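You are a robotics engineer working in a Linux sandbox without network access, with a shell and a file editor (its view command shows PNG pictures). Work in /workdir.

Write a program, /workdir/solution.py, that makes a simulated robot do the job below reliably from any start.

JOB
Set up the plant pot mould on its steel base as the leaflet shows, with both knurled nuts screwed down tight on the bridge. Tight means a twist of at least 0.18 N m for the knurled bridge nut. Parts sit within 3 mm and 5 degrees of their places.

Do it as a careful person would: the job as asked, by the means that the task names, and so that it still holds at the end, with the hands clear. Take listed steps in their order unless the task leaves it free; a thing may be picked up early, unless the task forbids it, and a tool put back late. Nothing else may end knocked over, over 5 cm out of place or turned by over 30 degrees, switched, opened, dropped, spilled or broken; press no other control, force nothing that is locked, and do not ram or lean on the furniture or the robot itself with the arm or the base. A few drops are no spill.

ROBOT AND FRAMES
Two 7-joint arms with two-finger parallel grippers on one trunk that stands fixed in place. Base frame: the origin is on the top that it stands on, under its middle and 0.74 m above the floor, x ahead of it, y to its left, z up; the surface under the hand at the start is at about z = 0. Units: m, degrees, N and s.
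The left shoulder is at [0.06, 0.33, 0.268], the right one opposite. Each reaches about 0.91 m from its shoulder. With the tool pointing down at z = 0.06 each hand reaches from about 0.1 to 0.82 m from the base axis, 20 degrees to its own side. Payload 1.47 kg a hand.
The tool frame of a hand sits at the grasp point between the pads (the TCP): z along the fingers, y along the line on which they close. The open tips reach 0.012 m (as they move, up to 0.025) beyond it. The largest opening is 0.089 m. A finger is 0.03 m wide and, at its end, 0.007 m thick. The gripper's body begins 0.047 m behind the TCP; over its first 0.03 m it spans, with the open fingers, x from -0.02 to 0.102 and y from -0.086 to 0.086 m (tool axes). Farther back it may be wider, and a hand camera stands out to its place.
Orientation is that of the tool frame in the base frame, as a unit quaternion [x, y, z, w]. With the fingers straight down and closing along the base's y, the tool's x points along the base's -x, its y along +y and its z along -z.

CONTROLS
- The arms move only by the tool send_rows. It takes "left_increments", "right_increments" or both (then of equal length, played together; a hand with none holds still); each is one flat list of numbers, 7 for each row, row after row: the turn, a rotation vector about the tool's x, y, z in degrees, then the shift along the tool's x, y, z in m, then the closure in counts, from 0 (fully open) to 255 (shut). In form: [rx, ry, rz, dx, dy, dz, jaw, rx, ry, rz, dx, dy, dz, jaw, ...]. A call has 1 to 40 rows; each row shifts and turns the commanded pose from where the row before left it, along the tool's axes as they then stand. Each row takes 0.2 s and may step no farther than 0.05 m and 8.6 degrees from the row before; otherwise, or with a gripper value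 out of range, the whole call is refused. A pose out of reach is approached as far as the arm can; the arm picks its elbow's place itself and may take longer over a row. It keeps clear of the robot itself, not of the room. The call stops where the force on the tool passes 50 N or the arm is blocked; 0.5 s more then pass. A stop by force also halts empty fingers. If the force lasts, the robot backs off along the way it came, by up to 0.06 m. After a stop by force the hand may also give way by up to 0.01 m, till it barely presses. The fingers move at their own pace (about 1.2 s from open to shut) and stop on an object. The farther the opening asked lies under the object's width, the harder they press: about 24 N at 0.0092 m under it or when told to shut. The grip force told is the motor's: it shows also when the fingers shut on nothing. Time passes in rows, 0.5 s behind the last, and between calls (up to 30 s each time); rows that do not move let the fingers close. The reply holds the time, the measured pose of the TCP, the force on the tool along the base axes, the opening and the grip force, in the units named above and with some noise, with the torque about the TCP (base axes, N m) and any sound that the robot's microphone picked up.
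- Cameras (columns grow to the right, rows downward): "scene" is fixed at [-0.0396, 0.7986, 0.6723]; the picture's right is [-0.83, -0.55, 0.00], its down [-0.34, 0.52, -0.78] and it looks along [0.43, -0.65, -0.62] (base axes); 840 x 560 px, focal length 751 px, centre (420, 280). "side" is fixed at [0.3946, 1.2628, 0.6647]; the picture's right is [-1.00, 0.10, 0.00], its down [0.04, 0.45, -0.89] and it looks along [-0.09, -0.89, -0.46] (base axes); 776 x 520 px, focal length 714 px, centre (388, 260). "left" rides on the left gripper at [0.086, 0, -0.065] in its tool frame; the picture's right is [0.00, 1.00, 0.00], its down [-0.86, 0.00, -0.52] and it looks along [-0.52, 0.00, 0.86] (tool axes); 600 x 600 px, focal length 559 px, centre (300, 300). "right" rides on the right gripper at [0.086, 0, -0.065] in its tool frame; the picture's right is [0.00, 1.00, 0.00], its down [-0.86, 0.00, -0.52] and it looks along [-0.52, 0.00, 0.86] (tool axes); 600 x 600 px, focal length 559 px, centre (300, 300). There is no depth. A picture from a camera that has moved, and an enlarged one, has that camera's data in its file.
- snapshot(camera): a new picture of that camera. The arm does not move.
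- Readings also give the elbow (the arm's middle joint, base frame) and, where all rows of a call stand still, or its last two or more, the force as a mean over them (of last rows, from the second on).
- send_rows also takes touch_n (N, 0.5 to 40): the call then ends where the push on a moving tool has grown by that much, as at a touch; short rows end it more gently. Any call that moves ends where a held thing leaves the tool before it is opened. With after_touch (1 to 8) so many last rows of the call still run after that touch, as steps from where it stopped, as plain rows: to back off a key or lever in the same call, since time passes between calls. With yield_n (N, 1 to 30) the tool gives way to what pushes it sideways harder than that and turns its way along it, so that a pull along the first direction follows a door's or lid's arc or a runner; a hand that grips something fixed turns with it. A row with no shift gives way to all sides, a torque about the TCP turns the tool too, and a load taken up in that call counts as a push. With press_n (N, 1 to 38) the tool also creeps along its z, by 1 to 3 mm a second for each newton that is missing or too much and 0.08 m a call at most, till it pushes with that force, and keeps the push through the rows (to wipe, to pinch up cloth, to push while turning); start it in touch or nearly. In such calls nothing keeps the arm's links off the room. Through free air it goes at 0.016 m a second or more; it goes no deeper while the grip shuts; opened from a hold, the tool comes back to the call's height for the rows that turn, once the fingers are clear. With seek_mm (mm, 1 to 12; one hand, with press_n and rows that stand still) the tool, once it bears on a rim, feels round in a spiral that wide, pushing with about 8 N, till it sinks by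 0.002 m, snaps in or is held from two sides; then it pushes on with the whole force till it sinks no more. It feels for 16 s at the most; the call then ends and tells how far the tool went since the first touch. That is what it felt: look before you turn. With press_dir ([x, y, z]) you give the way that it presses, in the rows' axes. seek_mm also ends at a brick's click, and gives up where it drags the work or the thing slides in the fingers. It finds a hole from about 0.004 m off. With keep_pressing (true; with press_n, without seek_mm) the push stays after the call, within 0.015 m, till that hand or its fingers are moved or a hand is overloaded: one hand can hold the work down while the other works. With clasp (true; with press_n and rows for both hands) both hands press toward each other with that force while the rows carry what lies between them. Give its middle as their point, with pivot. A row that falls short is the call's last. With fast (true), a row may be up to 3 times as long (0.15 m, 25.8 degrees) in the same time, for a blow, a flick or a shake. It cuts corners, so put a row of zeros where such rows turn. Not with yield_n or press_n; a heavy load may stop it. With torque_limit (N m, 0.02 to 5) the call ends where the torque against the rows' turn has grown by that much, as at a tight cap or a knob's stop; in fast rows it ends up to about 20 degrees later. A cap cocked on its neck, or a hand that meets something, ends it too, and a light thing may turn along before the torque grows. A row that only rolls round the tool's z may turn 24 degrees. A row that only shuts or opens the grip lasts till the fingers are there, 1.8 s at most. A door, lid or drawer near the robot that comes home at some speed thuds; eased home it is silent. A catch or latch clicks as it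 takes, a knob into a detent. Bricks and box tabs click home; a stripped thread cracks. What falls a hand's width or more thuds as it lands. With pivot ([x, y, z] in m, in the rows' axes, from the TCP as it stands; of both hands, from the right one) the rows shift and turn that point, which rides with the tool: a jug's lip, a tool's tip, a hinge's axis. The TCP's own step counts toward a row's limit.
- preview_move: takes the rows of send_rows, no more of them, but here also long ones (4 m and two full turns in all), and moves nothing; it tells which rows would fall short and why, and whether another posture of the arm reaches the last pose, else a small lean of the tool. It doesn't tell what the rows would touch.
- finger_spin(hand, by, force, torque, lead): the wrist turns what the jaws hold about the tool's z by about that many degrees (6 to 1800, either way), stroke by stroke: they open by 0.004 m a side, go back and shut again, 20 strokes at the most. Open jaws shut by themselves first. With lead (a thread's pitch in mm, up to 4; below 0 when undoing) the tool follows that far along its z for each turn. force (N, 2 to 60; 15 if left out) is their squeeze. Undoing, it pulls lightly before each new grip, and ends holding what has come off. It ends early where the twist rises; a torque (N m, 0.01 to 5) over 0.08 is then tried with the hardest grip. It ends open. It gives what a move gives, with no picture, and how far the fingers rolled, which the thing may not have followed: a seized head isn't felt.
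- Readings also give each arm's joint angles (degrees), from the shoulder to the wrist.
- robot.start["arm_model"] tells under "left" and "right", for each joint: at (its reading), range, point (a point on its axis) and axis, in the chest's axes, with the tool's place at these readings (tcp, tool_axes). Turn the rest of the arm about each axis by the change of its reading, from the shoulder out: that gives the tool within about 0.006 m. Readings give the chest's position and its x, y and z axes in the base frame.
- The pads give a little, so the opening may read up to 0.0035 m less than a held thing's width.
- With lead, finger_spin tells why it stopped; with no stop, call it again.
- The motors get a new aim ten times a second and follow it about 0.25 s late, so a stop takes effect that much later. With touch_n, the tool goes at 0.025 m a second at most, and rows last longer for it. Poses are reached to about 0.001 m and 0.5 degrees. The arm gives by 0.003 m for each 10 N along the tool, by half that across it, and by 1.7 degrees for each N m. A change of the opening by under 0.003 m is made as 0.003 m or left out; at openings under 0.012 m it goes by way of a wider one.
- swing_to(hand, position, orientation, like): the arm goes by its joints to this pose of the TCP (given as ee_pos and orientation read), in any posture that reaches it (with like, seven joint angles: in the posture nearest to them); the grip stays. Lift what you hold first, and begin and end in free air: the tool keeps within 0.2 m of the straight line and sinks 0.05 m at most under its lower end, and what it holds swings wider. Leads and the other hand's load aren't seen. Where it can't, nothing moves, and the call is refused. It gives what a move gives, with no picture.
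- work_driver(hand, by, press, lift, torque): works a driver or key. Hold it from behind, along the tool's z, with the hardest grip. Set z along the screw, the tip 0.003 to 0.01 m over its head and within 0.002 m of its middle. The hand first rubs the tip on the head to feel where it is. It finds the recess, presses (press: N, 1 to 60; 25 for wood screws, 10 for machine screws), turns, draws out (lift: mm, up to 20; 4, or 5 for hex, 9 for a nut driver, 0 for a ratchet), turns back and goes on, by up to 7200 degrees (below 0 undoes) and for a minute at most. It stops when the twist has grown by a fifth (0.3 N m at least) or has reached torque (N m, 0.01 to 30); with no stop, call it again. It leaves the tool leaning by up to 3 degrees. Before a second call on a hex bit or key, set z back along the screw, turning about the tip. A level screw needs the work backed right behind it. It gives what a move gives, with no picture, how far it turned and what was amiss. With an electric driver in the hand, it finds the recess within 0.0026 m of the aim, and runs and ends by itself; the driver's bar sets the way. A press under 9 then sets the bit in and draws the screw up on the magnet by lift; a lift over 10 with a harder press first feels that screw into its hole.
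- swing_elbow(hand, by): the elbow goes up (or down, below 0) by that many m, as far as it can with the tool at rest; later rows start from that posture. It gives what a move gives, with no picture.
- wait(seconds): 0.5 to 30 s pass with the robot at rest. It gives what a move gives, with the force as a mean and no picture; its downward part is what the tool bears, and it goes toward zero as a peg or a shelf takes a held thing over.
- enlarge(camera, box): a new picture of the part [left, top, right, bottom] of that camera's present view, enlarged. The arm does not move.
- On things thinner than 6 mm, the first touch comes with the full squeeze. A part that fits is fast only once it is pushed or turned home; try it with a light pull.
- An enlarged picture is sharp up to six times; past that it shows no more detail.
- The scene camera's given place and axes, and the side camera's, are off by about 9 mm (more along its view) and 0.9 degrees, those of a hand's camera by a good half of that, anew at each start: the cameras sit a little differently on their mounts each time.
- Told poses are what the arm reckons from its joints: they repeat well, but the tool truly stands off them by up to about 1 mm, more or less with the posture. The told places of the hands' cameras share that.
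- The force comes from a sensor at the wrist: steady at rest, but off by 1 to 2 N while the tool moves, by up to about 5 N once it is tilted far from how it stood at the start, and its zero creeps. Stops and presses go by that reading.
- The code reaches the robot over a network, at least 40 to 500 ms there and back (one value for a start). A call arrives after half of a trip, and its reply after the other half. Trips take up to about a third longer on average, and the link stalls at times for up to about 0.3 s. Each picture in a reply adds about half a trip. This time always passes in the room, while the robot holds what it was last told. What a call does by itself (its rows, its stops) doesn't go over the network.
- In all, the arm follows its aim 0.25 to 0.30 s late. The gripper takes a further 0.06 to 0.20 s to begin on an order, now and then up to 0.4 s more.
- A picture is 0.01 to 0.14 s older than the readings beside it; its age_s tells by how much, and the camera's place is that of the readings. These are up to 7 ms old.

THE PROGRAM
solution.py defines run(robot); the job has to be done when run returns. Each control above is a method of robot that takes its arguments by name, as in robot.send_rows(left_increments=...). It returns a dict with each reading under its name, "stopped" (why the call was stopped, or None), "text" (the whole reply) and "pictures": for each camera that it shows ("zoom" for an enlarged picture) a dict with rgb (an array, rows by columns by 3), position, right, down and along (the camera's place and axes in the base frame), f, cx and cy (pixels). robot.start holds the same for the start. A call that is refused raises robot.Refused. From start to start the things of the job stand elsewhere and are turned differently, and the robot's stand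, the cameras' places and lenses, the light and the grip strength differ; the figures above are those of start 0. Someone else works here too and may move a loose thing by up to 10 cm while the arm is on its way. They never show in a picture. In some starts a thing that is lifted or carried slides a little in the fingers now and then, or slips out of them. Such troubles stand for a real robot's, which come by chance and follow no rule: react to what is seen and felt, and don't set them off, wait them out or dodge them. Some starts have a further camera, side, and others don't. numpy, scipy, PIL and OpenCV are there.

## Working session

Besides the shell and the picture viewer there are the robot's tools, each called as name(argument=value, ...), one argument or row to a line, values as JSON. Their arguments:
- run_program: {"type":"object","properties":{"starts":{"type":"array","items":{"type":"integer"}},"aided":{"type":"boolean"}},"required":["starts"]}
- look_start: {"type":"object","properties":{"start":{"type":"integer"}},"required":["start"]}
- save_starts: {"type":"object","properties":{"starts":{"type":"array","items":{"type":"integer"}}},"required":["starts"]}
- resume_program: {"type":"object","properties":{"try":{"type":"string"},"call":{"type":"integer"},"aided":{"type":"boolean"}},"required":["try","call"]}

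Start 0 reads:
clock: 0.0
left_ee_pos: [0.383, 0.0807, 0.341]
left_orientation: [-0.001, 1.0, 0.001, -0.001]
left_contact_force: [0.0, 0.0, 0.0]
left_wrist_torque: [0.0, 0.0, 0.0]
left_finger_gap: 0.0888
left_gripper_force: 0.1
left_joint angles: [42.2, -13.6, -4.0, 112.6, -0.9, 81.1, -141.4]
left_elbow: [0.0489, 0.345, 0.565]
right_ee_pos: [0.4186, -0.1981, 0.2881]
right_orientation: [0.0, 1.0, -0.001, 0.0]
right_contact_force: [0.0, 0.0, 0.0]
right_wrist_torque: [0.0, 0.0, 0.0]
right_finger_gap: 0.0888
right_gripper_force: 0.1
right_joint angles: [62.3, -23.6, -35.6, 125.5, -14.0, 74.6, -147.1]
right_elbow: [0.0509, -0.4139, 0.554]
chest position: [0.0, -0.0001, 0.268]
chest axes: [[1.0, 0.0004, 0.0], [-0.0004, 1.0, 0.0], [0.0, 0.0, 1.0]]
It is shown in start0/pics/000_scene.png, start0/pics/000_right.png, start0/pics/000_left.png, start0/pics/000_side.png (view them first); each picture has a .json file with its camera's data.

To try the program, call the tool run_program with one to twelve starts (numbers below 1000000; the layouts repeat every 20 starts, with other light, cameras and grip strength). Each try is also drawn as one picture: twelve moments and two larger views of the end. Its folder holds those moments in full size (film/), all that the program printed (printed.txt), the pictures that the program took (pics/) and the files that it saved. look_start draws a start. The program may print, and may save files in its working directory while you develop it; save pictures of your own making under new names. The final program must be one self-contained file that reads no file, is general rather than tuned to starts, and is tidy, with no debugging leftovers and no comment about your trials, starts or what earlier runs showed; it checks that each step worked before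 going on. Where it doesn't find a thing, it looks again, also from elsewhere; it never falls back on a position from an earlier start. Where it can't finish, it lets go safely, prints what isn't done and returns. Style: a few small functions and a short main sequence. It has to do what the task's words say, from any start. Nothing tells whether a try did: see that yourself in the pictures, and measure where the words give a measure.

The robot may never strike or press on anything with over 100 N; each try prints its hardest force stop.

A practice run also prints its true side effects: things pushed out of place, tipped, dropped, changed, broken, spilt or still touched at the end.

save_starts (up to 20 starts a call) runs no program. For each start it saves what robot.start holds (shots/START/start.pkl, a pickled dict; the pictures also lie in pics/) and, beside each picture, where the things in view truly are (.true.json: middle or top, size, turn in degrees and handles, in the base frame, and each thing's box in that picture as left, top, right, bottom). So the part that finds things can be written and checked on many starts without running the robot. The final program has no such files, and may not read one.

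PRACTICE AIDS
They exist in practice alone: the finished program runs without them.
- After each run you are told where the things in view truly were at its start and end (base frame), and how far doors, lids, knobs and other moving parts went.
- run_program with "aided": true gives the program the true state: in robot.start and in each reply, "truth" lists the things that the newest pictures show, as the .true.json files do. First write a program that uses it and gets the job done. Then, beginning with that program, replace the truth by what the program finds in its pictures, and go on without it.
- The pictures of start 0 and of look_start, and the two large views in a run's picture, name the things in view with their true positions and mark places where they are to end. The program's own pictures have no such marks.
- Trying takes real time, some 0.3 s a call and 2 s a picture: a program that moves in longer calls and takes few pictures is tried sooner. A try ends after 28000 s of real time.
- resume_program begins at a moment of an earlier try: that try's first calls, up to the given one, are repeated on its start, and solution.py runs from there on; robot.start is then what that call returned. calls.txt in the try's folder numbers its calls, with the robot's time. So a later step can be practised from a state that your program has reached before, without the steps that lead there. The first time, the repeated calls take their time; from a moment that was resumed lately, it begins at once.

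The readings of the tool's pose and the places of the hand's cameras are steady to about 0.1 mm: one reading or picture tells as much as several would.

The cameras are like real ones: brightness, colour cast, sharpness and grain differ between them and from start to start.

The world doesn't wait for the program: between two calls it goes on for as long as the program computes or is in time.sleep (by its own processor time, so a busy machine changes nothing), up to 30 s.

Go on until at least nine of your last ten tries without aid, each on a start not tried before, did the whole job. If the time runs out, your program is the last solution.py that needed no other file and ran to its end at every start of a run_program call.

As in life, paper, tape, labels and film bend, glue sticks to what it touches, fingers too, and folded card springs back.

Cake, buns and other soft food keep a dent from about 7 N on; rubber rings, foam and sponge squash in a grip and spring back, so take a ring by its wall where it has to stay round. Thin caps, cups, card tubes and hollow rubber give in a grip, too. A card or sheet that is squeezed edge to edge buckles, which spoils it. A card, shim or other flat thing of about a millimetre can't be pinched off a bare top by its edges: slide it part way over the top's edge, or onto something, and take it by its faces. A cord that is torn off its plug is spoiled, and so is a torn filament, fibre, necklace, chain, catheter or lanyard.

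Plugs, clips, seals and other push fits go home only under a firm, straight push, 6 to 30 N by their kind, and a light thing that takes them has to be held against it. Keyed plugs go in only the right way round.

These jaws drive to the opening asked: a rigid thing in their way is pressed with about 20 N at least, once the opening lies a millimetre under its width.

```bash
cd /workdir; ls -laR . | head -50; for f in start0/pics/*.json; do echo $f; cat $f; echo; done; nproc; python3 -V
```

```text
.:
total 16
drwxr-xr-x  4 agent agent 4096 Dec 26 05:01 .
drwxr-xr-x 22 root  root  4096 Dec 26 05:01 ..
drwxr-xr-x  2 agent agent 4096 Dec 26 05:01 pics
drwxr-xr-x  3 agent agent 4096 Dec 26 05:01 start0

./pics:
total 8
drwxr-xr-x 2 agent agent 4096 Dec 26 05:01 .
drwxr-xr-x 4 agent agent 4096 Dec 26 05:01 ..

./start0:
total 12
drwxr-xr-x 3 agent agent 4096 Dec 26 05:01 .
drwxr-xr-x 4 agent agent 4096 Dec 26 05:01 ..
drwxr-xr-x 2 agent agent 4096 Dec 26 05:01 pics

./start0/pics:
total 2156
drwxr-xr-x 2 agent agent   4096 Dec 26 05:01 .
drwxr-xr-x 3 agent agent   4096 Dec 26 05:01 ..
-rw-r--r-- 1 agent agent    195 Jan  1  1970 000_left.json
-rw-r--r-- 1 agent agent 493731 Jan  1  1970 000_left.png
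-rw-r--r-- 1 agent agent    196 Jan  1  1970 000_right.json
-rw-r--r-- 1 agent agent 507764 Jan  1  1970 000_right.png
-rw-r--r-- 1 agent agent    199 Jan  1  1970 000_scene.json
-rw-r--r-- 1 agent agent 669818 Jan  1  1970 000_scene.png
-rw-r--r-- 1 agent agent    197 Jan  1  1970 000_side.json
-rw-r--r-- 1 agent agent 505753 Jan  1  1970 000_side.png
start0/pics/000_left.json
{"position": [0.2974, 0.0803, 0.4048], "right": [0.0001, 1.0, 0.0015], "down": [0.8574, -0.0009, 0.5147], "along": [0.5147, 0.0012, -0.8574], "f": 558.8, "cx": 300.0, "cy": 300.0, "age_s": 0.113}
start0/pics/000_right.json
{"position": [0.3316, -0.1985, 0.3517], "right": [0.0018, 1.0, -0.0002], "down": [0.857, -0.0015, 0.5154], "along": [0.5154, -0.0011, -0.857], "f": 558.8, "cx": 300.0, "cy": 300.0, "age_s": 0.104}
start0/pics/000_scene.json
{"position": [-0.0396, 0.7986, 0.6723], "right": [-0.8321, -0.5547, 0.0], "down": [-0.3446, 0.5169, -0.7837], "along": [0.4347, -0.652, -0.6212], "f": 751.1, "cx": 420.0, "cy": 280.0, "age_s": 0.113}
start0/pics/000_side.json
{"position": [0.3946, 1.2628, 0.6647], "right": [-0.9953, 0.0969, 0.0], "down": [0.0441, 0.4528, -0.8905], "along": [-0.0863, -0.8863, -0.455], "f": 714.3, "cx": 388.0, "cy": 260.0, "age_s": 0.107}
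2
Python 3.13.15
```

View /workdir/start0/pics/000_scene.png

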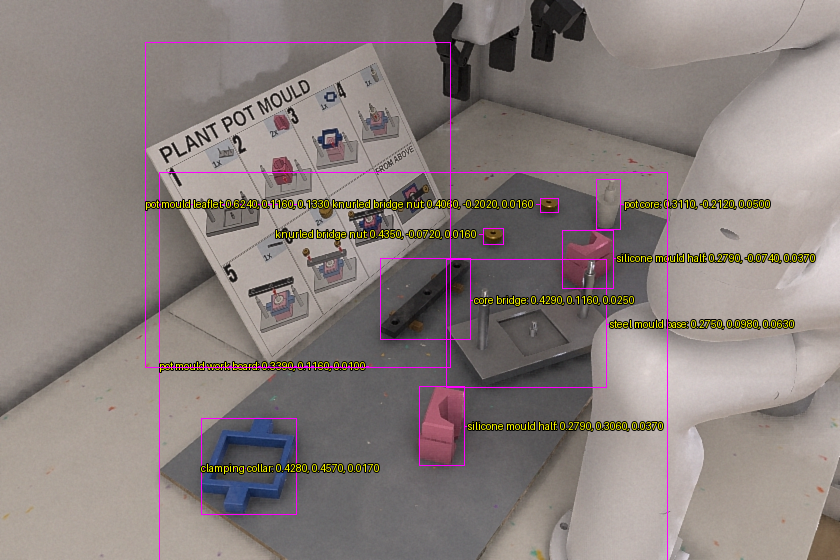

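View /workdir/start0/pics/000_right.png

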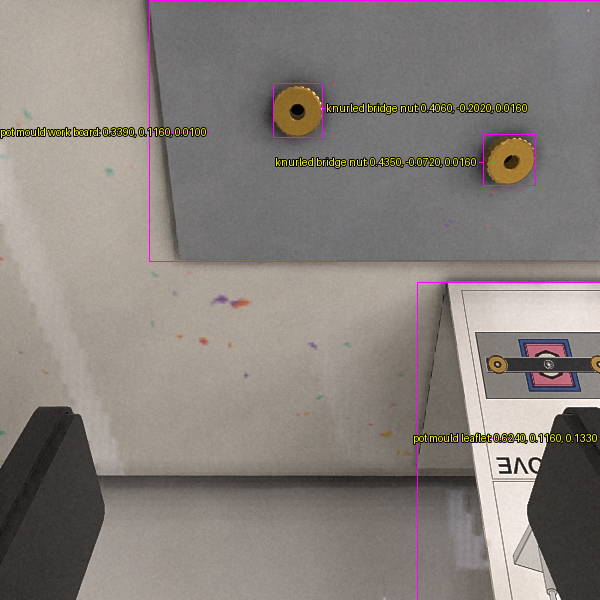

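View /workdir/start0/pics/000_left.png

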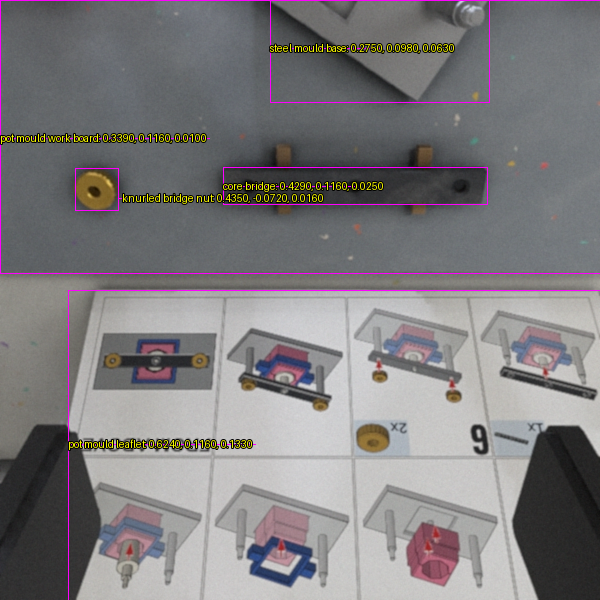

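View /workdir/start0/pics/000_side.png

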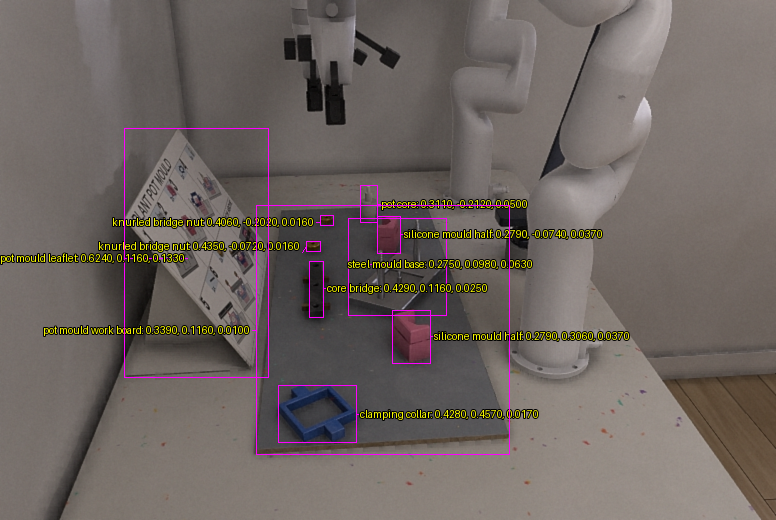

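save_starts(
  starts=[0,1,2,3,4,5,6,7,8,9,10,11,12,13,14,15,16,17,18,19],
)

```text
shots/0: start.pkl, pics/000_scene.true.json, pics/000_right.true.json, pics/000_left.true.json, pics/000_side.true.json
shots/1: start.pkl, pics/000_scene.true.json, pics/000_right.true.json, pics/000_left.true.json, pics/000_side.true.json
shots/2: start.pkl, pics/000_scene.true.json, pics/000_right.true.json, pics/000_left.true.json, pics/000_side.true.json
shots/3: start.pkl, pics/000_scene.true.json, pics/000_right.true.json, pics/000_left.true.json, pics/000_side.true.json
shots/4: start.pkl, pics/000_scene.true.json, pics/000_right.true.json, pics/000_left.true.json, pics/000_side.true.json
shots/5: start.pkl, pics/000_scene.true.json, pics/000_right.true.json, pics/000_left.true.json, pics/000_side.true.json
shots/6: start.pkl, pics/000_scene.true.json, pics/000_right.true.json, pics/000_left.true.json, pics/000_side.true.json
shots/7: start.pkl, pics/000_scene.true.json, pics/000_right.true.json, pics/000_left.true.json, pics/000_side.true.json
shots/8: start.pkl, pics/000_scene.true.json, pics/000_right.true.json, pics/000_left.true.json, pics/000_side.true.json
shots/9: start.pkl, pics/000_scene.true.json, pics/000_right.true.json, pics/000_left.true.json, pics/000_side.true.json
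shots/10: start.pkl, pics/000_scene.true.json, pics/000_right.true.json, pics/000_left.true.json, pics/000_side.true.json
shots/11: start.pkl, pics/000_scene.true.json, pics/000_right.true.json, pics/000_left.true.json, pics/000_side.true.json
shots/12: start.pkl, pics/000_scene.true.json, pics/000_right.true.json, pics/000_left.true.json, pics/000_side.true.json
shots/13: start.pkl, pics/000_scene.true.json, pics/000_right.true.json, pics/000_left.true.json, pics/000_side.true.json
shots/14: start.pkl, pics/000_scene.true.json, pics/000_right.true.json, pics/000_left.true.json, pics/000_side.true.json
shots/15: start.pkl, pics/000_scene.true.json, pics/000_right.true.json, pics/000_left.true.json, pics/000_side.true.json
shots/16: start.pkl, pics/000_scene.true.json, pics/000_right.true.json, pics/000_left.true.json, pics/000_side.true.json
shots/17: start.pkl, pics/000_scene.true.json, pics/000_right.true.json, pics/000_left.true.json, pics/000_side.true.json
shots/18: start.pkl, pics/000_scene.true.json, pics/000_right.true.json, pics/000_left.true.json, pics/000_side.true.json
shots/19: start.pkl, pics/000_scene.true.json, pics/000_right.true.json, pics/000_left.true.json, pics/000_side.true.json
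```

```bash
cd /workdir; ls shots/0 shots/0/pics; cat shots/0/pics/000_scene.true.json; python3 -c "
import pickle
d=pickle.load(open('shots/0/start.pkl','rb'))
for k,v in d.items():
    if k=='pictures':
        for c,p in v.items(): print(c,{a:(b if a!='rgb' else b.shape) for a,b in p.items()})
    else: print(k,repr(v))
"; pip list 2>/dev/null
```

```text
shots/0:
pics
start.pkl

shots/0/pics:
000_left.json
000_left.png
000_left.true.json
000_right.json
000_right.png
000_right.true.json
000_scene.json
000_scene.png
000_scene.true.json
000_side.json
000_side.png
000_side.true.json
{"time_s": 0.0, "things": [{"name": "steel mould base", "centre": [0.275, 0.098, 0.063], "size": [0.2, 0.104, 0.108], "yaw": 58.0, "tilt": 0, "foot_top_z": [0.009, 0.117], "box": [446, 259, 606, 387]}, {"name": "silicone mould half", "centre": [0.279, 0.306, 0.037], "size": [0.064, 0.036, 0.056], "yaw": -70.0, "tilt": 0, "foot_top_z": [0.009, 0.065], "box": [419, 386, 464, 465]}, {"name": "silicone mould half", "centre": [0.279, -0.074, 0.037], "size": [0.064, 0.036, 0.056], "yaw": 75.0, "tilt": 0, "foot_top_z": [0.009, 0.065], "box": [562, 230, 613, 288]}, {"name": "clamping collar", "centre": [0.428, 0.457, 0.017], "size": [0.116, 0.082, 0.016], "yaw": -61.0, "tilt": 0, "foot_top_z": [0.009, 0.025], "box": [201, 418, 296, 514]}, {"name": "pot core", "centre": [0.311, -0.212, 0.05], "size": [0.036, 0.036, 0.082], "yaw": 171.0, "tilt": 0, "foot_top_z": [0.009, 0.091], "box": [596, 179, 620, 229]}, {"name": "core bridge", "centre": [0.429, 0.116, 0.025], "size": [0.184, 0.024, 0.012], "yaw": -90.0, "tilt": 0, "foot_top_z": [0.019, 0.031], "box": [380, 258, 470, 339]}, {"name": "knurled bridge nut", "centre": [0.435, -0.072, 0.016], "size": [0.028, 0.028, 0.014], "yaw": -55.0, "tilt": 0, "foot_top_z":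 [0.009, 0.023], "box": [483, 228, 503, 244]}, {"name": "knurled bridge nut", "centre": [0.406, -0.202, 0.016], "size": [0.028, 0.028, 0.014], "yaw": -175.0, "tilt": 0, "foot_top_z": [0.009, 0.023], "box": [540, 198, 558, 212]}, {"name": "pot mould work board", "centre": [0.339, 0.116, 0.01], "size": [0.8, 0.34, 0.019], "yaw": -90.0, "tilt": 0, "foot_top_z": [0.0, 0.019], "box": [159, 172, 667, 560]}, {"name": "pot mould leaflet", "centre": [0.624, 0.116, 0.133], "size": [0.42, 0.193, 0.265], "yaw": -90.0, "tilt": 0, "foot_top_z": [0.0, 0.265], "box": [145, 42, 450, 367]}]}stopped None
text 'clock: 0.0\nleft_ee_pos: [0.383, 0.0807, 0.341]\nleft_orientation: [-0.001, 1.0, 0.001, -0.001]\nleft_contact_force: [0.0, 0.0, 0.0]\nleft_wrist_torque: [0.0, 0.0, 0.0]\nleft_finger_gap: 0.0888\nleft_gripper_force: 0.1\nleft_joint angles: [42.2, -13.6, -4.0, 112.6, -0.9, 81.1, -141.4]\nleft_elbow: [0.0489, 0.345, 0.565]\nright_ee_pos: [0.4186, -0.1981, 0.2881]\nright_orientation: [0.0, 1.0, -0.001, 0.0]\nright_contact_force: [0.0, 0.0, 0.0]\nright_wrist_torque: [0.0, 0.0, 0.0]\nright_finger_gap: 0.0888\nright_gripper_force: 0.1\nright_joint angles: [62.3, -23.6, -35.6, 125.5, -14.0, 74.6, -147.1]\nright_elbow: [0.0509, -0.4139, 0.554]\nchest position: [0.0, -0.0001, 0.268]\nchest axes: [[1.0, 0.0004, 0.0], [-0.0004, 1.0, 0.0], [0.0, 0.0, 1.0]]'
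clock 0.0
left_ee_pos [0.383, 0.0807, 0.341]
left_orientation [-0.001, 1.0, 0.001, -0.001]
left_contact_force [0.0, 0.0, 0.0]
left_wrist_torque [0.0, 0.0, 0.0]
left_finger_gap 0.0888
left_gripper_force 0.1
left_joint angles [42.2, -13.6, -4.0, 112.6, -0.9, 81.1, -141.4]
left_elbow [0.0489, 0.345, 0.565]
right_ee_pos [0.4186, -0.1981, 0.2881]
right_orientation [0.0, 1.0, -0.001, 0.0]
right_contact_force [0.0, 0.0, 0.0]
right_wrist_torque [0.0, 0.0, 0.0]
right_finger_gap 0.0888
right_gripper_force 0.1
right_joint angles [62.3, -23.6, -35.6, 125.5, -14.0, 74.6, -147.1]
right_elbow [0.0509, -0.4139, 0.554]
chest position [0.0, -0.0001, 0.268]
chest axes [[1.0, 0.0004, 0.0], [-0.0004, 1.0, 0.0], [0.0, 0.0, 1.0]]
scene {'position': array([-0.0396,  0.7986,  0.6723]), 'right': array([-0.8321, -0.5547,  0.    ]), 'down': array([-0.3446,  0.5169, -0.7837]), 'along': array([ 0.4347, -0.652 , -0.6212]), 'f': 751.1, 'cx': 420.0, 'cy': 280.0, 'age_s': 0.113, 'rgb': (560, 840, 3)}
right {'position': array([ 0.3316, -0.1985,  0.3517]), 'right': array([ 1.8e-03,  1.0e+00, -2.0e-04]), 'down': array([ 0.857 , -0.0015,  0.5154]), 'along': array([ 0.5154, -0.0011, -0.857 ]), 'f': 558.8, 'cx': 300.0, 'cy': 300.0, 'age_s': 0.104, 'rgb': (600, 600, 3)}
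left {'position': array([0.2974, 0.0803, 0.4048]), 'right': array([1.0e-04, 1.0e+00, 1.5e-03]), 'down': array([ 0.8574, -0.0009,  0.5147]), 'along': array([ 0.5147,  0.0012, -0.8574]), 'f': 558.8, 'cx': 300.0, 'cy': 300.0, 'age_s': 0.113, 'rgb': (600, 600, 3)}
side {'position': array([0.3946, 1.2628, 0.6647]), 'right': array([-0.9953,  0.0969,  0.    ]), 'down': array([ 0.0441,  0.4528, -0.8905]), 'along': array([-0.0863, -0.8863, -0.455 ]), 'f': 714.3, 'cx': 388.0, 'cy': 260.0, 'age_s': 0.107, 'rgb': (520, 776, 3)}
arm_model {'left': {'at': [42.25, -13.64, -3.98, 112.63, -0.95, 81.08, -141.42], 'range': [[-175.0, 175.0], [-116.0, 118.0], [-175.0, 175.0], [-3.0, 181.0], [-175.0, 175.0], [-95.0, 178.0], [-175.0, 175.0]], 'point': [[0.06, 0.33, 0.0], [0.06, 0.33, 0.0], [0.0089, 0.3765, 0.2848], [0.049, 0.3449, 0.2971], [0.3239, 0.1277, 0.32], [0.3239, 0.1277, 0.32], [0.3833, 0.0804, 0.2229]], 'axis': [[0.0, 0.0, -1.0], [0.6723, 0.7403, 0.0], [0.1746, -0.1585, -0.9718], [0.6207, 0.7839, -0.0164], [-0.7727, 0.6151, 0.1567], [0.6228, 0.7824, 0.0], [0.0013, -0.001, 1.0]], 'slides': [False, False, False, False, False, False, False], 'tcp': [0.3831, 0.0806, 0.0731], 'tool_axes': [[-1.0, -0.0009, 0.0013], [-0.0009, 1.0, 0.001], [-0.0013, 0.001, -1.0]]}, 'right': {'at': [62.34, -23.64, -35.58, 125.46, -14.04, 74.65, -147.06], 'range': [[-175.0, 175.0], [-116.0, 118.0], [-175.0, 175.0], [-3.0, 181.0], [-175.0, 175.0], [-95.0, 178.0], [-175.0, 175.0]], 'point': [[0.06, -0.33, 0.0], [0.06, -0.33, 0.0], [0.0055, -0.4341, 0.2685], [0.0507, -0.4136, 0.2856], [0.3549, -0.2392, 0.267], [0.3549, -0.2392, 0.267], [0.4186, -0.198, 0.1699]], 'axis': [[0.0, 0.0, 1.0], [-0.8857, 0.4642, 0.0], [-0.1861, -0.3552, 0.9161], [-0.4729, 0.8497, 0.2333], [0.8095, 0.5235, -0.2658], [-0.5432, 0.8396, -0.0005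], [-0.0007, -0.001, -1.0]], 'slides': [False, False, False, False, False, False, False], 'tcp': [0.4185, -0.1982, 0.0201], 'tool_axes': [[-1.0, 0.0006, 0.0007], [0.0006, 1.0, -0.001], [-0.0007, -0.001, -1.0]]}}
```

```bash
cd /workdir; python3 -c "
import json,glob,pickle
for s in range(20):
    d=pickle.load(open(f'shots/{s}/start.pkl','rb'))
    print('== ',s,list(d['pictures']),d['left_ee_pos'],d['right_ee_pos'], d['chest position'], [ (c,p['rgb'].shape[:2],p['f']) for c,p in d['pictures'].items()], d['pictures']['scene']['position'])
    seen={}
    for f in glob.glob(f'shots/{s}/pics/*.true.json'):
        for t in json.load(open(f))['things']:
            seen[(t['name'],tuple(t['centre']))]=t
    for k,t in sorted(seen.items()): print('   ',t['name'],t['centre'],t['size'],t['yaw'],t['foot_top_z'], {a:b for a,b in t.items() if a not in ('name','centre','size','yaw','foot_top_z','box','tilt')} or '')
"
```

```text
==  0 ['scene', 'right', 'left', 'side'] [0.383, 0.0807, 0.341] [0.4186, -0.1981, 0.2881] [0.0, -0.0001, 0.268] [('scene', (560, 840), 751.1), ('right', (600, 600), 558.8), ('left', (600, 600), 558.8), ('side', (520, 776), 714.3)] [-0.0396  0.7986  0.6723]
    clamping collar [0.428, 0.457, 0.017] [0.116, 0.082, 0.016] -61.0 [0.009, 0.025] 
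    core bridge [0.429, 0.116, 0.025] [0.184, 0.024, 0.012] -90.0 [0.019, 0.031] 
    knurled bridge nut [0.406, -0.202, 0.016] [0.028, 0.028, 0.014] -175.0 [0.009, 0.023] 
    knurled bridge nut [0.435, -0.072, 0.016] [0.028, 0.028, 0.014] -55.0 [0.009, 0.023] 
    pot core [0.311, -0.212, 0.05] [0.036, 0.036, 0.082] 171.0 [0.009, 0.091] 
    pot mould leaflet [0.624, 0.116, 0.133] [0.42, 0.193, 0.265] -90.0 [0.0, 0.265] 
    pot mould work board [0.339, 0.116, 0.01] [0.8, 0.34, 0.019] -90.0 [0.0, 0.019] 
    silicone mould half [0.279, -0.074, 0.037] [0.064, 0.036, 0.056] 75.0 [0.009, 0.065] 
    silicone mould half [0.279, 0.306, 0.037] [0.064, 0.036, 0.056] -70.0 [0.009, 0.065] 
    steel mould base [0.275, 0.098, 0.063] [0.2, 0.104, 0.108] 58.0 [0.009, 0.117] 
==  1 ['scene', 'right', 'left', 'side'] [0.3872, 0.2539, 0.35] [0.3821, -0.0856, 0.3202] [0.0, -0.0001, 0.2681] [('scene', (560, 840), 769.3), ('right', (600, 600), 558.8), ('left', (600, 600), 558.8), ('side', (520, 776), 714.3)] [0.1266 0.8329 0.6444]
    clamping collar [0.421, 0.42, 0.017] [0.116, 0.082, 0.016] -139.0 [0.009, 0.025] 
    core bridge [0.429, 0.116, 0.025] [0.184, 0.024, 0.012] -90.0 [0.019, 0.031] 
    knurled bridge nut [0.312, -0.142, 0.016] [0.028, 0.028, 0.014] -43.0 [0.009, 0.023] 
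    knurled bridge nut [0.473, 0.222, 0.016] [0.028, 0.028, 0.014] -13.0 [0.009, 0.023] 
    pot core [0.405, -0.199, 0.05] [0.036, 0.036, 0.082] -169.0 [0.009, 0.091] 
    pot mould leaflet [0.636, 0.185, 0.133] [0.42, 0.193, 0.265] -90.0 [0.0, 0.265] 
    pot mould work board [0.339, 0.116, 0.01] [0.8, 0.34, 0.019] -90.0 [0.0, 0.019] 
    silicone mould half [0.279, -0.074, 0.037] [0.064, 0.036, 0.056] 75.0 [0.009, 0.065] 
    silicone mould half [0.279, 0.306, 0.037] [0.064, 0.036, 0.056] -70.0 [0.009, 0.065] 
    steel mould base [0.222, 0.116, 0.063] [0.2, 0.104, 0.108] -123.0 [0.009, 0.117] 
==  2 ['scene', 'right', 'left', 'side'] [0.4175, 0.259, 0.3347] [0.3758, -0.1104, 0.3459] [-0.0, -0.0001, 0.2679] [('scene', (560, 840), 769.3), ('right', (600, 600), 558.8), ('left', (600, 600), 558.8), ('side', (520, 776), 704.5)] [-0.2316 -0.2917  0.802 ]
    clamping collar [0.453, 0.455, 0.017] [0.116, 0.082, 0.016] -102.0 [0.009, 0.025] 
    core bridge [0.429, 0.166, 0.025] [0.184, 0.024, 0.012] -90.0 [0.019, 0.031] 
    knurled bridge nut [0.477, 0.019, 0.016] [0.028, 0.028, 0.014] 100.0 [0.009, 0.023] 
    knurled bridge nut [0.492, -0.142, 0.016] [0.028, 0.028, 0.014] 144.0 [0.009, 0.023] 
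    pot core [0.42, -0.063, 0.05] [0.036, 0.036, 0.082] -8.0 [0.009, 0.091] 
    pot mould leaflet [0.629, 0.18, 0.133] [0.42, 0.193, 0.265] -91.0 [0.0, 0.265] 
    pot mould work board [0.339, 0.166, 0.01] [0.8, 0.34, 0.019] -90.0 [0.0, 0.019] 
    silicone mould half [0.279, -0.024, 0.037] [0.064, 0.036, 0.056] 75.0 [0.009, 0.065] 
    silicone mould half [0.279, 0.356, 0.037] [0.064, 0.036, 0.056] -70.0 [0.009, 0.065] 
    steel mould base [0.205, 0.112, 0.061] [0.2, 0.104, 0.108] 3.0 [0.006, 0.117] 
==  3 ['scene', 'right', 'left', 'side'] [0.3621, 0.1481, 0.3484] [0.4081, -0.2184, 0.3296] [-0.0002, 0.0002, 0.2679] [('scene', (560, 840), 607.5), ('right', (600, 600), 558.8), ('left', (600, 600), 558.8), ('side', (520, 776), 714.3)] [0.0658 0.783  0.6902]
    clamping collar [0.409, 0.427, 0.017] [0.116, 0.082, 0.016] -153.0 [0.009, 0.025] 
    core bridge [0.429, 0.116, 0.025] [0.184, 0.024, 0.012] -90.0 [0.019, 0.031] 
    knurled bridge nut [0.319, -0.146, 0.016] [0.028, 0.028, 0.014] 58.0 [0.009, 0.023] 
    knurled bridge nut [0.457, -0.08, 0.016] [0.028, 0.028, 0.014] 149.0 [0.009, 0.023] 
    pot core [0.39, -0.226, 0.05] [0.036, 0.036, 0.082] 16.0 [0.009, 0.091] 
    pot mould leaflet [0.624, 0.116, 0.133] [0.42, 0.193, 0.265] -90.0 [0.0, 0.265] 
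    pot mould work board [0.339, 0.116, 0.01] [0.8, 0.34, 0.019] -90.0 [0.0, 0.019] 
    silicone mould half [0.279, -0.074, 0.037] [0.064, 0.036, 0.056] 75.0 [0.009, 0.065] 
    silicone mould half [0.279, 0.306, 0.037] [0.064, 0.036, 0.056] -70.0 [0.009, 0.065] 
    steel mould base [0.255, 0.102, 0.063] [0.2, 0.104, 0.108] 25.0 [0.009, 0.117] 
==  4 ['scene', 'right', 'left', 'side'] [0.3568, 0.1628, 0.3255] [0.4188, -0.1966, 0.3021] [-0.0001, -0.0001, 0.268] [('scene', (560, 840), 735.9), ('right', (600, 600), 558.8), ('left', (600, 600), 558.8), ('side', (520, 776), 714.3)] [0.0317 0.832  0.6241]
    clamping collar [0.46, 0.41, 0.017] [0.116, 0.082, 0.016] 161.0 [0.009, 0.025] 
    core bridge [0.429, 0.116, 0.025] [0.184, 0.024, 0.012] -90.0 [0.019, 0.031] 
    knurled bridge nut [0.314, -0.242, 0.016] [0.028, 0.028, 0.014] -136.0 [0.009, 0.023] 
    knurled bridge nut [0.472, -0.101, 0.016] [0.028, 0.028, 0.014] 38.0 [0.009, 0.023] 
    pot core [0.431, -0.19, 0.05] [0.036, 0.036, 0.082] 102.0 [0.009, 0.091] 
    pot mould leaflet [0.624, 0.116, 0.133] [0.42, 0.193, 0.265] -90.0 [0.0, 0.265] 
    pot mould work board [0.339, 0.116, 0.01] [0.8, 0.34, 0.019] -90.0 [0.0, 0.019] 
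    silicone mould half [0.279, -0.074, 0.037] [0.064, 0.036, 0.056] 75.0 [0.009, 0.065] 
    silicone mould half [0.279, 0.306, 0.037] [0.064, 0.036, 0.056] -70.0 [0.009, 0.065] 
    steel mould base [0.189, 0.138, 0.063] [0.2, 0.104, 0.108] -80.0 [0.009, 0.117] 
==  5 ['scene', 'right', 'left', 'side'] [0.3578, 0.159, 0.3574] [0.4345, -0.1598, 0.2955] [0.0001, 0.0, 0.268] [('scene', (560, 840), 708.8), ('right', (600, 600), 558.8), ('left', (600, 600), 558.8), ('side', (520, 776), 678.1)] [ 0.0149 -0.3603  0.8652]
    clamping collar [0.409, 0.421, 0.017] [0.116, 0.082, 0.016] -80.0 [0.009, 0.025] 
    core bridge [0.429, 0.116, 0.025] [0.184, 0.024, 0.012] -90.0 [0.019, 0.031] 
    knurled bridge nut [0.345, -0.019, 0.016] [0.028, 0.028, 0.014] 61.0 [0.009, 0.023] 
    knurled bridge nut [0.46, -0.113, 0.016] [0.028, 0.028, 0.014] 38.0 [0.009, 0.023] 
    pot core [0.343, -0.223, 0.05] [0.036, 0.036, 0.082] 28.0 [0.009, 0.091] 
    pot mould leaflet [0.626, 0.094, 0.133] [0.42, 0.193, 0.265] -90.0 [0.0, 0.265] 
    pot mould work board [0.339, 0.116, 0.01] [0.8, 0.34, 0.019] -90.0 [0.0, 0.019] 
    silicone mould half [0.279, -0.074, 0.037] [0.064, 0.036, 0.056] 75.0 [0.009, 0.065] 
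    silicone mould half [0.279, 0.306, 0.037] [0.064, 0.036, 0.056] -70.0 [0.009, 0.065] 
    steel mould base [0.217, 0.148, 0.063] [0.2, 0.104, 0.108] 80.0 [0.009, 0.117] 
==  6 ['scene', 'right', 'left', 'side'] [0.3472, 0.1797, 0.3603] [0.371, -0.126, 0.326] [0.0001, 0.0002, 0.2679] [('scene', (560, 840), 576.0), ('right', (600, 600), 558.8), ('left', (600, 600), 558.8), ('side', (520, 776), 714.3)] [ 0.6248 -0.2992  0.8404]
    clamping collar [0.37, 0.422, 0.017] [0.116, 0.082, 0.016] -15.0 [0.009, 0.025] 
    core bridge [0.429, 0.116, 0.025] [0.184, 0.024, 0.012] -90.0 [0.019, 0.031] 
    knurled bridge nut [0.426, -0.185, 0.016] [0.028, 0.028, 0.014] -91.0 [0.009, 0.023] 
    knurled bridge nut [0.49, -0.039, 0.016] [0.028, 0.028, 0.014] -164.0 [0.009, 0.023] 
    pot core [0.505, -0.149, 0.05] [0.036, 0.036, 0.082] 15.0 [0.009, 0.091] 
    pot mould leaflet [0.638, 0.154, 0.133] [0.42, 0.193, 0.265] -90.0 [0.0, 0.265] 
    pot mould work board [0.339, 0.116, 0.01] [0.8, 0.34, 0.019] -90.0 [0.0, 0.019] 
    silicone mould half [0.279, -0.074, 0.037] [0.064, 0.036, 0.056] 75.0 [0.009, 0.065] 
    silicone mould half [0.279, 0.306, 0.037] [0.064, 0.036, 0.056] -70.0 [0.009, 0.065] 
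    steel mould base [0.211, 0.139, 0.063] [0.2, 0.104, 0.108] -137.0 [0.009, 0.117] 
==  7 ['scene', 'right', 'left', 'side'] [0.3879, 0.0528, 0.3315] [0.4458, -0.4214, 0.2627] [-0.0001, 0.0, 0.268] [('scene', (560, 840), 569.7), ('right', (600, 600), 558.8), ('left', (600, 600), 558.8), ('side', (520, 776), 714.3)] [0.1532 0.7135 0.7271]
    clamping collar [0.357, 0.351, 0.017] [0.116, 0.082, 0.016] 131.0 [0.009, 0.025] 
    core bridge [0.429, 0.016, 0.025] [0.184, 0.024, 0.012] -90.0 [0.019, 0.031] 
    knurled bridge nut [0.436, -0.292, 0.016] [0.028, 0.028, 0.014] -8.0 [0.009, 0.023] 
    knurled bridge nut [0.492, -0.043, 0.016] [0.028, 0.028, 0.014] -105.0 [0.009, 0.023] 
    pot core [0.359, -0.292, 0.05] [0.036, 0.036, 0.082] 81.0 [0.009, 0.091] 
    pot mould leaflet [0.625, 0.137, 0.133] [0.42, 0.193, 0.265] -90.0 [0.0, 0.265] 
    pot mould work board [0.339, 0.016, 0.01] [0.8, 0.34, 0.019] -90.0 [0.0, 0.019] 
    silicone mould half [0.279, -0.174, 0.037] [0.064, 0.036, 0.056] 75.0 [0.009, 0.065] 
    silicone mould half [0.279, 0.206, 0.037] [0.064, 0.036, 0.056] -70.0 [0.009, 0.065] 
    steel mould base [0.269, 0.017, 0.063] [0.2, 0.104, 0.108] -69.0 [0.009, 0.117] 
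==  8 ['scene', 'right', 'left', 'side'] [0.412, 0.2109, 0.2784] [0.37, -0.1283, 0.3041] [-0.0, 0.0, 0.2681] [('scene', (560, 840), 675.0), ('right', (600, 600), 558.8), ('left', (600, 600), 558.8), ('side', (520, 776), 714.3)] [0.0433 0.871  0.6549]
    clamping collar [0.412, 0.473, 0.017] [0.116, 0.082, 0.016] -115.0 [0.009, 0.025] 
    core bridge [0.429, 0.116, 0.025] [0.184, 0.024, 0.012] -90.0 [0.019, 0.031] 
    knurled bridge nut [0.314, -0.205, 0.016] [0.028, 0.028, 0.014] -164.0 [0.009, 0.023] 
    knurled bridge nut [0.372, -0.037, 0.016] [0.028, 0.028, 0.014] -7.0 [0.009, 0.023] 
    pot core [0.377, -0.116, 0.05] [0.036, 0.036, 0.082] -19.0 [0.009, 0.091] 
    pot mould leaflet [0.631, 0.111, 0.133] [0.42, 0.193, 0.265] -88.0 [0.0, 0.265] 
    pot mould work board [0.339, 0.116, 0.01] [0.8, 0.34, 0.019] -90.0 [0.0, 0.019] 
    silicone mould half [0.279, -0.074, 0.037] [0.064, 0.036, 0.056] 75.0 [0.009, 0.065] 
    silicone mould half [0.279, 0.306, 0.037] [0.064, 0.036, 0.056] -70.0 [0.009, 0.065] 
    steel mould base [0.198, 0.185, 0.061] [0.2, 0.104, 0.108] 5.0 [0.006, 0.117] 
==  9 ['scene', 'right', 'left', 'side'] [0.3589, 0.1566, 0.3217] [0.4449, -0.1274, 0.2646] [0.0001, -0.0, 0.268] [('scene', (560, 840), 579.8), ('right', (600, 600), 558.8), ('left', (600, 600), 558.8), ('side', (520, 776), 714.3)] [0.5149 0.7571 0.6645]
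    clamping collar [0.428, 0.405, 0.017] [0.116, 0.082, 0.016] -173.0 [0.009, 0.025] 
    core bridge [0.429, 0.116, 0.025] [0.184, 0.024, 0.012] -90.0 [0.019, 0.031] 
    knurled bridge nut [0.35, 0.04, 0.016] [0.028, 0.028, 0.014] 69.0 [0.009, 0.023] 
    knurled bridge nut [0.466, -0.185, 0.016] [0.028, 0.028, 0.014] -135.0 [0.009, 0.023] 
    pot core [0.375, -0.246, 0.05] [0.036, 0.036, 0.082] -125.0 [0.009, 0.091] 
    pot mould leaflet [0.634, 0.126, 0.133] [0.42, 0.193, 0.265] -89.0 [0.0, 0.265] 
    pot mould work board [0.339, 0.116, 0.01] [0.8, 0.34, 0.019] -90.0 [0.0, 0.019] 
    silicone mould half [0.279, -0.074, 0.037] [0.064, 0.036, 0.056] 75.0 [0.009, 0.065] 
    silicone mould half [0.279, 0.306, 0.037] [0.064, 0.036, 0.056] -70.0 [0.009, 0.065] 
    steel mould base [0.18, 0.165, 0.061] [0.2, 0.104, 0.108] 4.0 [0.005, 0.117] 
==  10 ['scene', 'right', 'left', 'side'] [0.4381, 0.1489, 0.2594] [0.3579, -0.1593, 0.3569] [-0.0, 0.0, 0.2679] [('scene', (560, 840), 769.3), ('right', (600, 600), 558.8), ('left', (600, 600), 558.8), ('side', (520, 776), 705.1)] [-0.2242 -0.3974  0.7478]
    clamping collar [0.432, 0.453, 0.017] [0.116, 0.082, 0.016] 127.0 [0.009, 0.025] 
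    core bridge [0.429, 0.116, 0.025] [0.184, 0.024, 0.012] -90.0 [0.019, 0.031] 
    knurled bridge nut [0.415, -0.017, 0.016] [0.028, 0.028, 0.014] 14.0 [0.009, 0.023] 
    knurled bridge nut [0.504, -0.191, 0.016] [0.028, 0.028, 0.014] 136.0 [0.009, 0.023] 
    pot core [0.399, -0.128, 0.05] [0.036, 0.036, 0.082] 49.0 [0.009, 0.091] 
    pot mould leaflet [0.624, 0.116, 0.133] [0.42, 0.193, 0.265] -90.0 [0.0, 0.265] 
    pot mould work board [0.339, 0.116, 0.01] [0.8, 0.34, 0.019] -90.0 [0.0, 0.019] 
    silicone mould half [0.279, -0.074, 0.037] [0.064, 0.036, 0.056] 75.0 [0.009, 0.065] 
    silicone mould half [0.279, 0.306, 0.037] [0.064, 0.036, 0.056] -70.0 [0.009, 0.065] 
    steel mould base [0.247, 0.052, 0.063] [0.2, 0.104, 0.108] 4.0 [0.009, 0.117] 
==  11 ['scene', 'right', 'left', 'side'] [0.411, 0.2135, 0.2864] [0.3789, -0.0993, 0.3446] [0.0, 0.0, 0.2681] [('scene', (560, 840), 669.7), ('right', (600, 600), 558.8), ('left', (600, 600), 558.8), ('side', (520, 776), 714.3)] [0.4551 0.8835 0.7123]
    clamping collar [0.357, 0.446, 0.017] [0.116, 0.082, 0.016] -90.0 [0.009, 0.025] 
    core bridge [0.431, 0.142, 0.025] [0.184, 0.024, 0.012] -90.0 [0.019, 0.031] 
    knurled bridge nut [0.448, -0.031, 0.016] [0.028, 0.028, 0.014] -90.0 [0.009, 0.023] 
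    knurled bridge nut [0.507, -0.145, 0.016] [0.028, 0.028, 0.014] 41.0 [0.009, 0.023] 
    pot core [0.33, -0.138, 0.05] [0.036, 0.036, 0.082] -135.0 [0.009, 0.091] 
    pot mould leaflet [0.627, 0.149, 0.133] [0.42, 0.193, 0.265] -90.0 [0.0, 0.265] 
    pot mould work board [0.341, 0.141, 0.01] [0.8, 0.34, 0.019] -90.0 [0.0, 0.019] 
    silicone mould half [0.28, 0.331, 0.037] [0.064, 0.036, 0.056] -70.0 [0.009, 0.065] 
    silicone mould half [0.282, -0.049, 0.037] [0.064, 0.036, 0.056] 75.0 [0.009, 0.065] 
    steel mould base [0.218, 0.166, 0.063] [0.2, 0.104, 0.108] 36.0 [0.009, 0.117] 
==  12 ['scene', 'right', 'left', 'side'] [0.361, 0.1526, 0.3534] [0.4201, -0.1941, 0.3142] [0.0001, 0.0001, 0.2681] [('scene', (560, 840), 769.3), ('right', (600, 600), 558.8), ('left', (600, 600), 558.8), ('side', (520, 776), 714.3)] [0.0186 0.7889 0.6802]
    clamping collar [0.435, 0.425, 0.017] [0.116, 0.082, 0.016] -14.0 [0.009, 0.025] 
    core bridge [0.429, 0.116, 0.025] [0.184, 0.024, 0.012] -90.0 [0.019, 0.031] 
    knurled bridge nut [0.374, -0.057, 0.016] [0.028, 0.028, 0.014] 104.0 [0.009, 0.023] 
    knurled bridge nut [0.397, -0.213, 0.016] [0.028, 0.028, 0.014] -155.0 [0.009, 0.023] 
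    pot core [0.47, -0.153, 0.05] [0.036, 0.036, 0.082] -68.0 [0.009, 0.091] 
    pot mould leaflet [0.629, 0.135, 0.133] [0.42, 0.193, 0.265] -89.0 [0.0, 0.265] 
    pot mould work board [0.339, 0.116, 0.01] [0.8, 0.34, 0.019] -90.0 [0.0, 0.019] 
    silicone mould half [0.279, -0.074, 0.037] [0.064, 0.036, 0.056] 75.0 [0.009, 0.065] 
    silicone mould half [0.279, 0.306, 0.037] [0.064, 0.036, 0.056] -70.0 [0.009, 0.065] 
    steel mould base [0.249, 0.145, 0.063] [0.2, 0.104, 0.108] 76.0 [0.009, 0.117] 
==  13 ['scene', 'right', 'left', 'side'] [0.3263, 0.6291, 0.2548] [0.448, -0.1157, 0.2714] [-0.0, 0.0001, 0.268] [('scene', (560, 840), 694.9), ('right', (600, 600), 558.8), ('left', (600, 600), 558.8), ('side', (520, 776), 714.3)] [0.0733 0.9545 0.703 ]
    clamping collar [0.327, 0.485, 0.017] [0.116, 0.082, 0.016] -26.0 [0.009, 0.025] 
    core bridge [0.429, 0.157, 0.025] [0.184, 0.024, 0.012] -90.0 [0.019, 0.031] 
    knurled bridge nut [0.383, 0.146, 0.016] [0.028, 0.028, 0.014] 91.0 [0.009, 0.023] 
    knurled bridge nut [0.426, -0.177, 0.016] [0.028, 0.028, 0.014] -13.0 [0.009, 0.023] 
    pot core [0.336, -0.18, 0.05] [0.036, 0.036, 0.082] -75.0 [0.009, 0.091] 
    pot mould leaflet [0.624, 0.166, 0.133] [0.42, 0.193, 0.265] -90.0 [0.0, 0.265] 
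    pot mould work board [0.339, 0.156, 0.01] [0.8, 0.34, 0.019] -90.0 [0.0, 0.019] 
    silicone mould half [0.278, 0.346, 0.037] [0.064, 0.036, 0.056] -70.0 [0.009, 0.065] 
    silicone mould half [0.279, -0.034, 0.037] [0.064, 0.036, 0.056] 75.0 [0.009, 0.065] 
    steel mould base [0.241, 0.103, 0.063] [0.2, 0.104, 0.108] -160.0 [0.009, 0.117] 
==  14 ['scene', 'right', 'left', 'side'] [0.4216, 0.1887, 0.2885] [0.4292, -0.1733, 0.3062] [0.0002, 0.0, 0.2681] [('scene', (560, 840), 767.4), ('right', (600, 600), 558.8), ('left', (600, 600), 558.8), ('side', (520, 776), 714.3)] [0.0126 0.7575 0.6648]
    clamping collar [0.453, 0.364, 0.017] [0.116, 0.082, 0.016] -88.0 [0.009, 0.025] 
    core bridge [0.429, 0.116, 0.025] [0.184, 0.024, 0.012] -90.0 [0.019, 0.031] 
    knurled bridge nut [0.486, 0.057, 0.016] [0.028, 0.028, 0.014] 172.0 [0.009, 0.023] 
    knurled bridge nut [0.49, -0.125, 0.016] [0.028, 0.028, 0.014] 127.0 [0.009, 0.023] 
    pot core [0.368, -0.24, 0.05] [0.036, 0.036, 0.082] -103.0 [0.009, 0.091] 
    pot mould leaflet [0.63, 0.106, 0.133] [0.42, 0.193, 0.265] -91.0 [0.0, 0.265] 
    pot mould work board [0.339, 0.116, 0.01] [0.8, 0.34, 0.019] -90.0 [0.0, 0.019] 
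    silicone mould half [0.279, -0.074, 0.037] [0.064, 0.036, 0.056] 75.0 [0.009, 0.065] 
    silicone mould half [0.279, 0.306, 0.037] [0.064, 0.036, 0.056] -70.0 [0.009, 0.065] 
    steel mould base [0.199, 0.165, 0.061] [0.2, 0.104, 0.108] -19.0 [0.005, 0.118] 
==  15 ['scene', 'right', 'left', 'side'] [0.4412, 0.1411, 0.2955] [0.3991, -0.2351, 0.3189] [0.0001, -0.0001, 0.2679] [('scene', (560, 840), 657.6), ('right', (600, 600), 558.8), ('left', (600, 600), 558.8), ('side', (520, 776), 714.3)] [-0.0261 -0.3363  0.8751]
    clamping collar [0.345, 0.407, 0.017] [0.116, 0.082, 0.016] 173.0 [0.009, 0.025] 
    core bridge [0.429, 0.066, 0.025] [0.184, 0.024, 0.012] -90.0 [0.019, 0.031] 
    knurled bridge nut [0.368, -0.169, 0.016] [0.028, 0.028, 0.014] 18.0 [0.009, 0.023] 
    knurled bridge nut [0.474, 0.145, 0.016] [0.028, 0.028, 0.014] -152.0 [0.009, 0.023] 
    pot core [0.305, -0.256, 0.05] [0.036, 0.036, 0.082] 76.0 [0.009, 0.091] 
    pot mould leaflet [0.633, -0.006, 0.133] [0.42, 0.193, 0.265] -90.0 [0.0, 0.265] 
    pot mould work board [0.339, 0.066, 0.01] [0.8, 0.34, 0.019] -90.0 [0.0, 0.019] 
    silicone mould half [0.279, -0.124, 0.037] [0.064, 0.036, 0.056] 75.0 [0.009, 0.065] 
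    silicone mould half [0.279, 0.256, 0.037] [0.064, 0.036, 0.056] -70.0 [0.009, 0.065] 
    steel mould base [0.201, 0.065, 0.063] [0.2, 0.104, 0.108] 84.0 [0.009, 0.117] 
==  16 ['scene', 'right', 'left', 'side'] [0.3639, 0.1441, 0.3495] [0.3745, -0.115, 0.306] [-0.0001, 0.0002, 0.268] [('scene', (560, 840), 562.9), ('right', (600, 600), 558.8), ('left', (600, 600), 558.8), ('side', (520, 776), 714.3)] [0.3709 0.7604 0.7428]
    clamping collar [0.358, 0.427, 0.017] [0.116, 0.082, 0.016] 140.0 [0.009, 0.025] 
    core bridge [0.429, 0.116, 0.025] [0.184, 0.024, 0.012] -90.0 [0.019, 0.031] 
    knurled bridge nut [0.329, -0.181, 0.016] [0.028, 0.028, 0.014] 126.0 [0.009, 0.023] 
    knurled bridge nut [0.475, -0.038, 0.016] [0.028, 0.028, 0.014] 9.0 [0.009, 0.023] 
    pot core [0.39, -0.215, 0.05] [0.036, 0.036, 0.082] -79.0 [0.009, 0.091] 
    pot mould leaflet [0.629, 0.113, 0.133] [0.42, 0.193, 0.265] -88.0 [0.0, 0.265] 
    pot mould work board [0.339, 0.116, 0.01] [0.8, 0.34, 0.019] -90.0 [0.0, 0.019] 
    silicone mould half [0.279, -0.074, 0.037] [0.064, 0.036, 0.056] 75.0 [0.009, 0.065] 
    silicone mould half [0.279, 0.306, 0.037] [0.064, 0.036, 0.056] -70.0 [0.009, 0.065] 
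    steel mould base [0.266, 0.172, 0.063] [0.2, 0.104, 0.108] 166.0 [0.009, 0.117] 
==  17 ['scene', 'right', 'left', 'side'] [0.4366, 0.1531, 0.2982] [0.3762, -0.11, 0.295] [0.0001, -0.0, 0.2683] [('scene', (560, 840), 769.3), ('right', (600, 600), 558.8), ('left', (600, 600), 558.8), ('side', (520, 776), 584.0)] [-0.109   1.0871  0.839 ]
    clamping collar [0.421, 0.446, 0.017] [0.116, 0.082, 0.016] 93.0 [0.009, 0.025] 
    core bridge [0.429, 0.116, 0.025] [0.184, 0.024, 0.012] -90.0 [0.019, 0.031] 
    knurled bridge nut [0.308, -0.216, 0.016] [0.028, 0.028, 0.014] -104.0 [0.009, 0.023] 
    knurled bridge nut [0.496, 0.244, 0.016] [0.028, 0.028, 0.014] 110.0 [0.009, 0.023] 
    pot core [0.44, -0.209, 0.05] [0.036, 0.036, 0.082] -9.0 [0.009, 0.091] 
    pot mould leaflet [0.624, 0.116, 0.133] [0.42, 0.193, 0.265] -90.0 [0.0, 0.265] 
    pot mould work board [0.339, 0.116, 0.01] [0.8, 0.34, 0.019] -90.0 [0.0, 0.019] 
    silicone mould half [0.279, -0.074, 0.037] [0.064, 0.036, 0.056] 75.0 [0.009, 0.065] 
    silicone mould half [0.279, 0.306, 0.037] [0.064, 0.036, 0.056] -70.0 [0.009, 0.065] 
    steel mould base [0.277, 0.048, 0.063] [0.2, 0.104, 0.108] -4.0 [0.009, 0.117] 
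==  18 ['scene', 'right', 'left', 'side'] [0.4049, 0.2243, 0.2855] [0.3817, -0.0871, 0.3624] [0.0001, 0.0, 0.2679] [('scene', (560, 840), 769.3), ('right', (600, 600), 558.8), ('left', (600, 600), 558.8), ('side', (520, 776), 714.3)] [0.3017 1.1009 0.8431]
    clamping collar [0.449, 0.367, 0.017] [0.116, 0.082, 0.016] -64.0 [0.009, 0.025] 
    core bridge [0.429, 0.116, 0.025] [0.184, 0.024, 0.012] -90.0 [0.019, 0.031] 
    knurled bridge nut [0.333, 0.026, 0.016] [0.028, 0.028, 0.014] 178.0 [0.009, 0.023] 
    knurled bridge nut [0.378, -0.027, 0.016] [0.028, 0.028, 0.014] 126.0 [0.009, 0.023] 
    pot core [0.329, -0.185, 0.05] [0.036, 0.036, 0.082] -142.0 [0.009, 0.091] 
    pot mould leaflet [0.637, 0.08, 0.133] [0.42, 0.193, 0.265] -90.0 [0.0, 0.265] 
    pot mould work board [0.339, 0.116, 0.01] [0.8, 0.34, 0.019] -90.0 [0.0, 0.019] 
    silicone mould half [0.279, -0.074, 0.037] [0.064, 0.036, 0.056] 75.0 [0.009, 0.065] 
    silicone mould half [0.279, 0.306, 0.037] [0.064, 0.036, 0.056] -70.0 [0.009, 0.065] 
    steel mould base [0.179, 0.242, 0.061] [0.2, 0.104, 0.108] 91.0 [0.005, 0.118] 
==  19 ['scene', 'right', 'left', 'side'] [0.4387, 0.1464, 0.2763] [0.3951, -0.2409, 0.2858] [-0.0001, -0.0001, 0.268] [('scene', (560, 840), 769.3), ('right', (600, 600), 558.8), ('left', (600, 600), 558.8), ('side', (520, 776), 688.5)] [-0.0988 -0.336   0.812 ]
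    clamping collar [0.378, 0.442, 0.017] [0.116, 0.082, 0.016] -113.0 [0.009, 0.025] 
    core bridge [0.429, 0.116, 0.025] [0.184, 0.024, 0.012] -90.0 [0.019, 0.031] 
    knurled bridge nut [0.453, -0.031, 0.016] [0.028, 0.028, 0.014] 125.0 [0.009, 0.023] 
    knurled bridge nut [0.479, -0.16, 0.016] [0.028, 0.028, 0.014] -22.0 [0.009, 0.023] 
    pot core [0.389, -0.232, 0.05] [0.036, 0.036, 0.082] -169.0 [0.009, 0.091] 
    pot mould leaflet [0.63, 0.102, 0.133] [0.42, 0.193, 0.265] -91.0 [0.0, 0.265] 
    pot mould work board [0.339, 0.116, 0.01] [0.8, 0.34, 0.019] -90.0 [0.0, 0.019] 
    silicone mould half [0.279, -0.074, 0.037] [0.064, 0.036, 0.056] 75.0 [0.009, 0.065] 
    silicone mould half [0.279, 0.306, 0.037] [0.064, 0.036, 0.056] -70.0 [0.009, 0.065] 
    steel mould base [0.263, 0.12, 0.063] [0.2, 0.104, 0.108] -171.0 [0.009, 0.117] 
```

```bash
cd /workdir; mkdir -p dev; python3 -c "
import cv2,numpy as np
for k in range(2):
  ims=[cv2.resize(cv2.imread(f'shots/{s}/pics/000_scene.png'),(640,427)) for s in range(10*k,10*k+10)]+[np.zeros((427,640,3),np.uint8)]*2
  cv2.imwrite(f'dev/m{k}.png',np.vstack([np.hstack(ims[i*3:i*3+3]) for i in range(4)]))
"
```

```text
(no output)
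```

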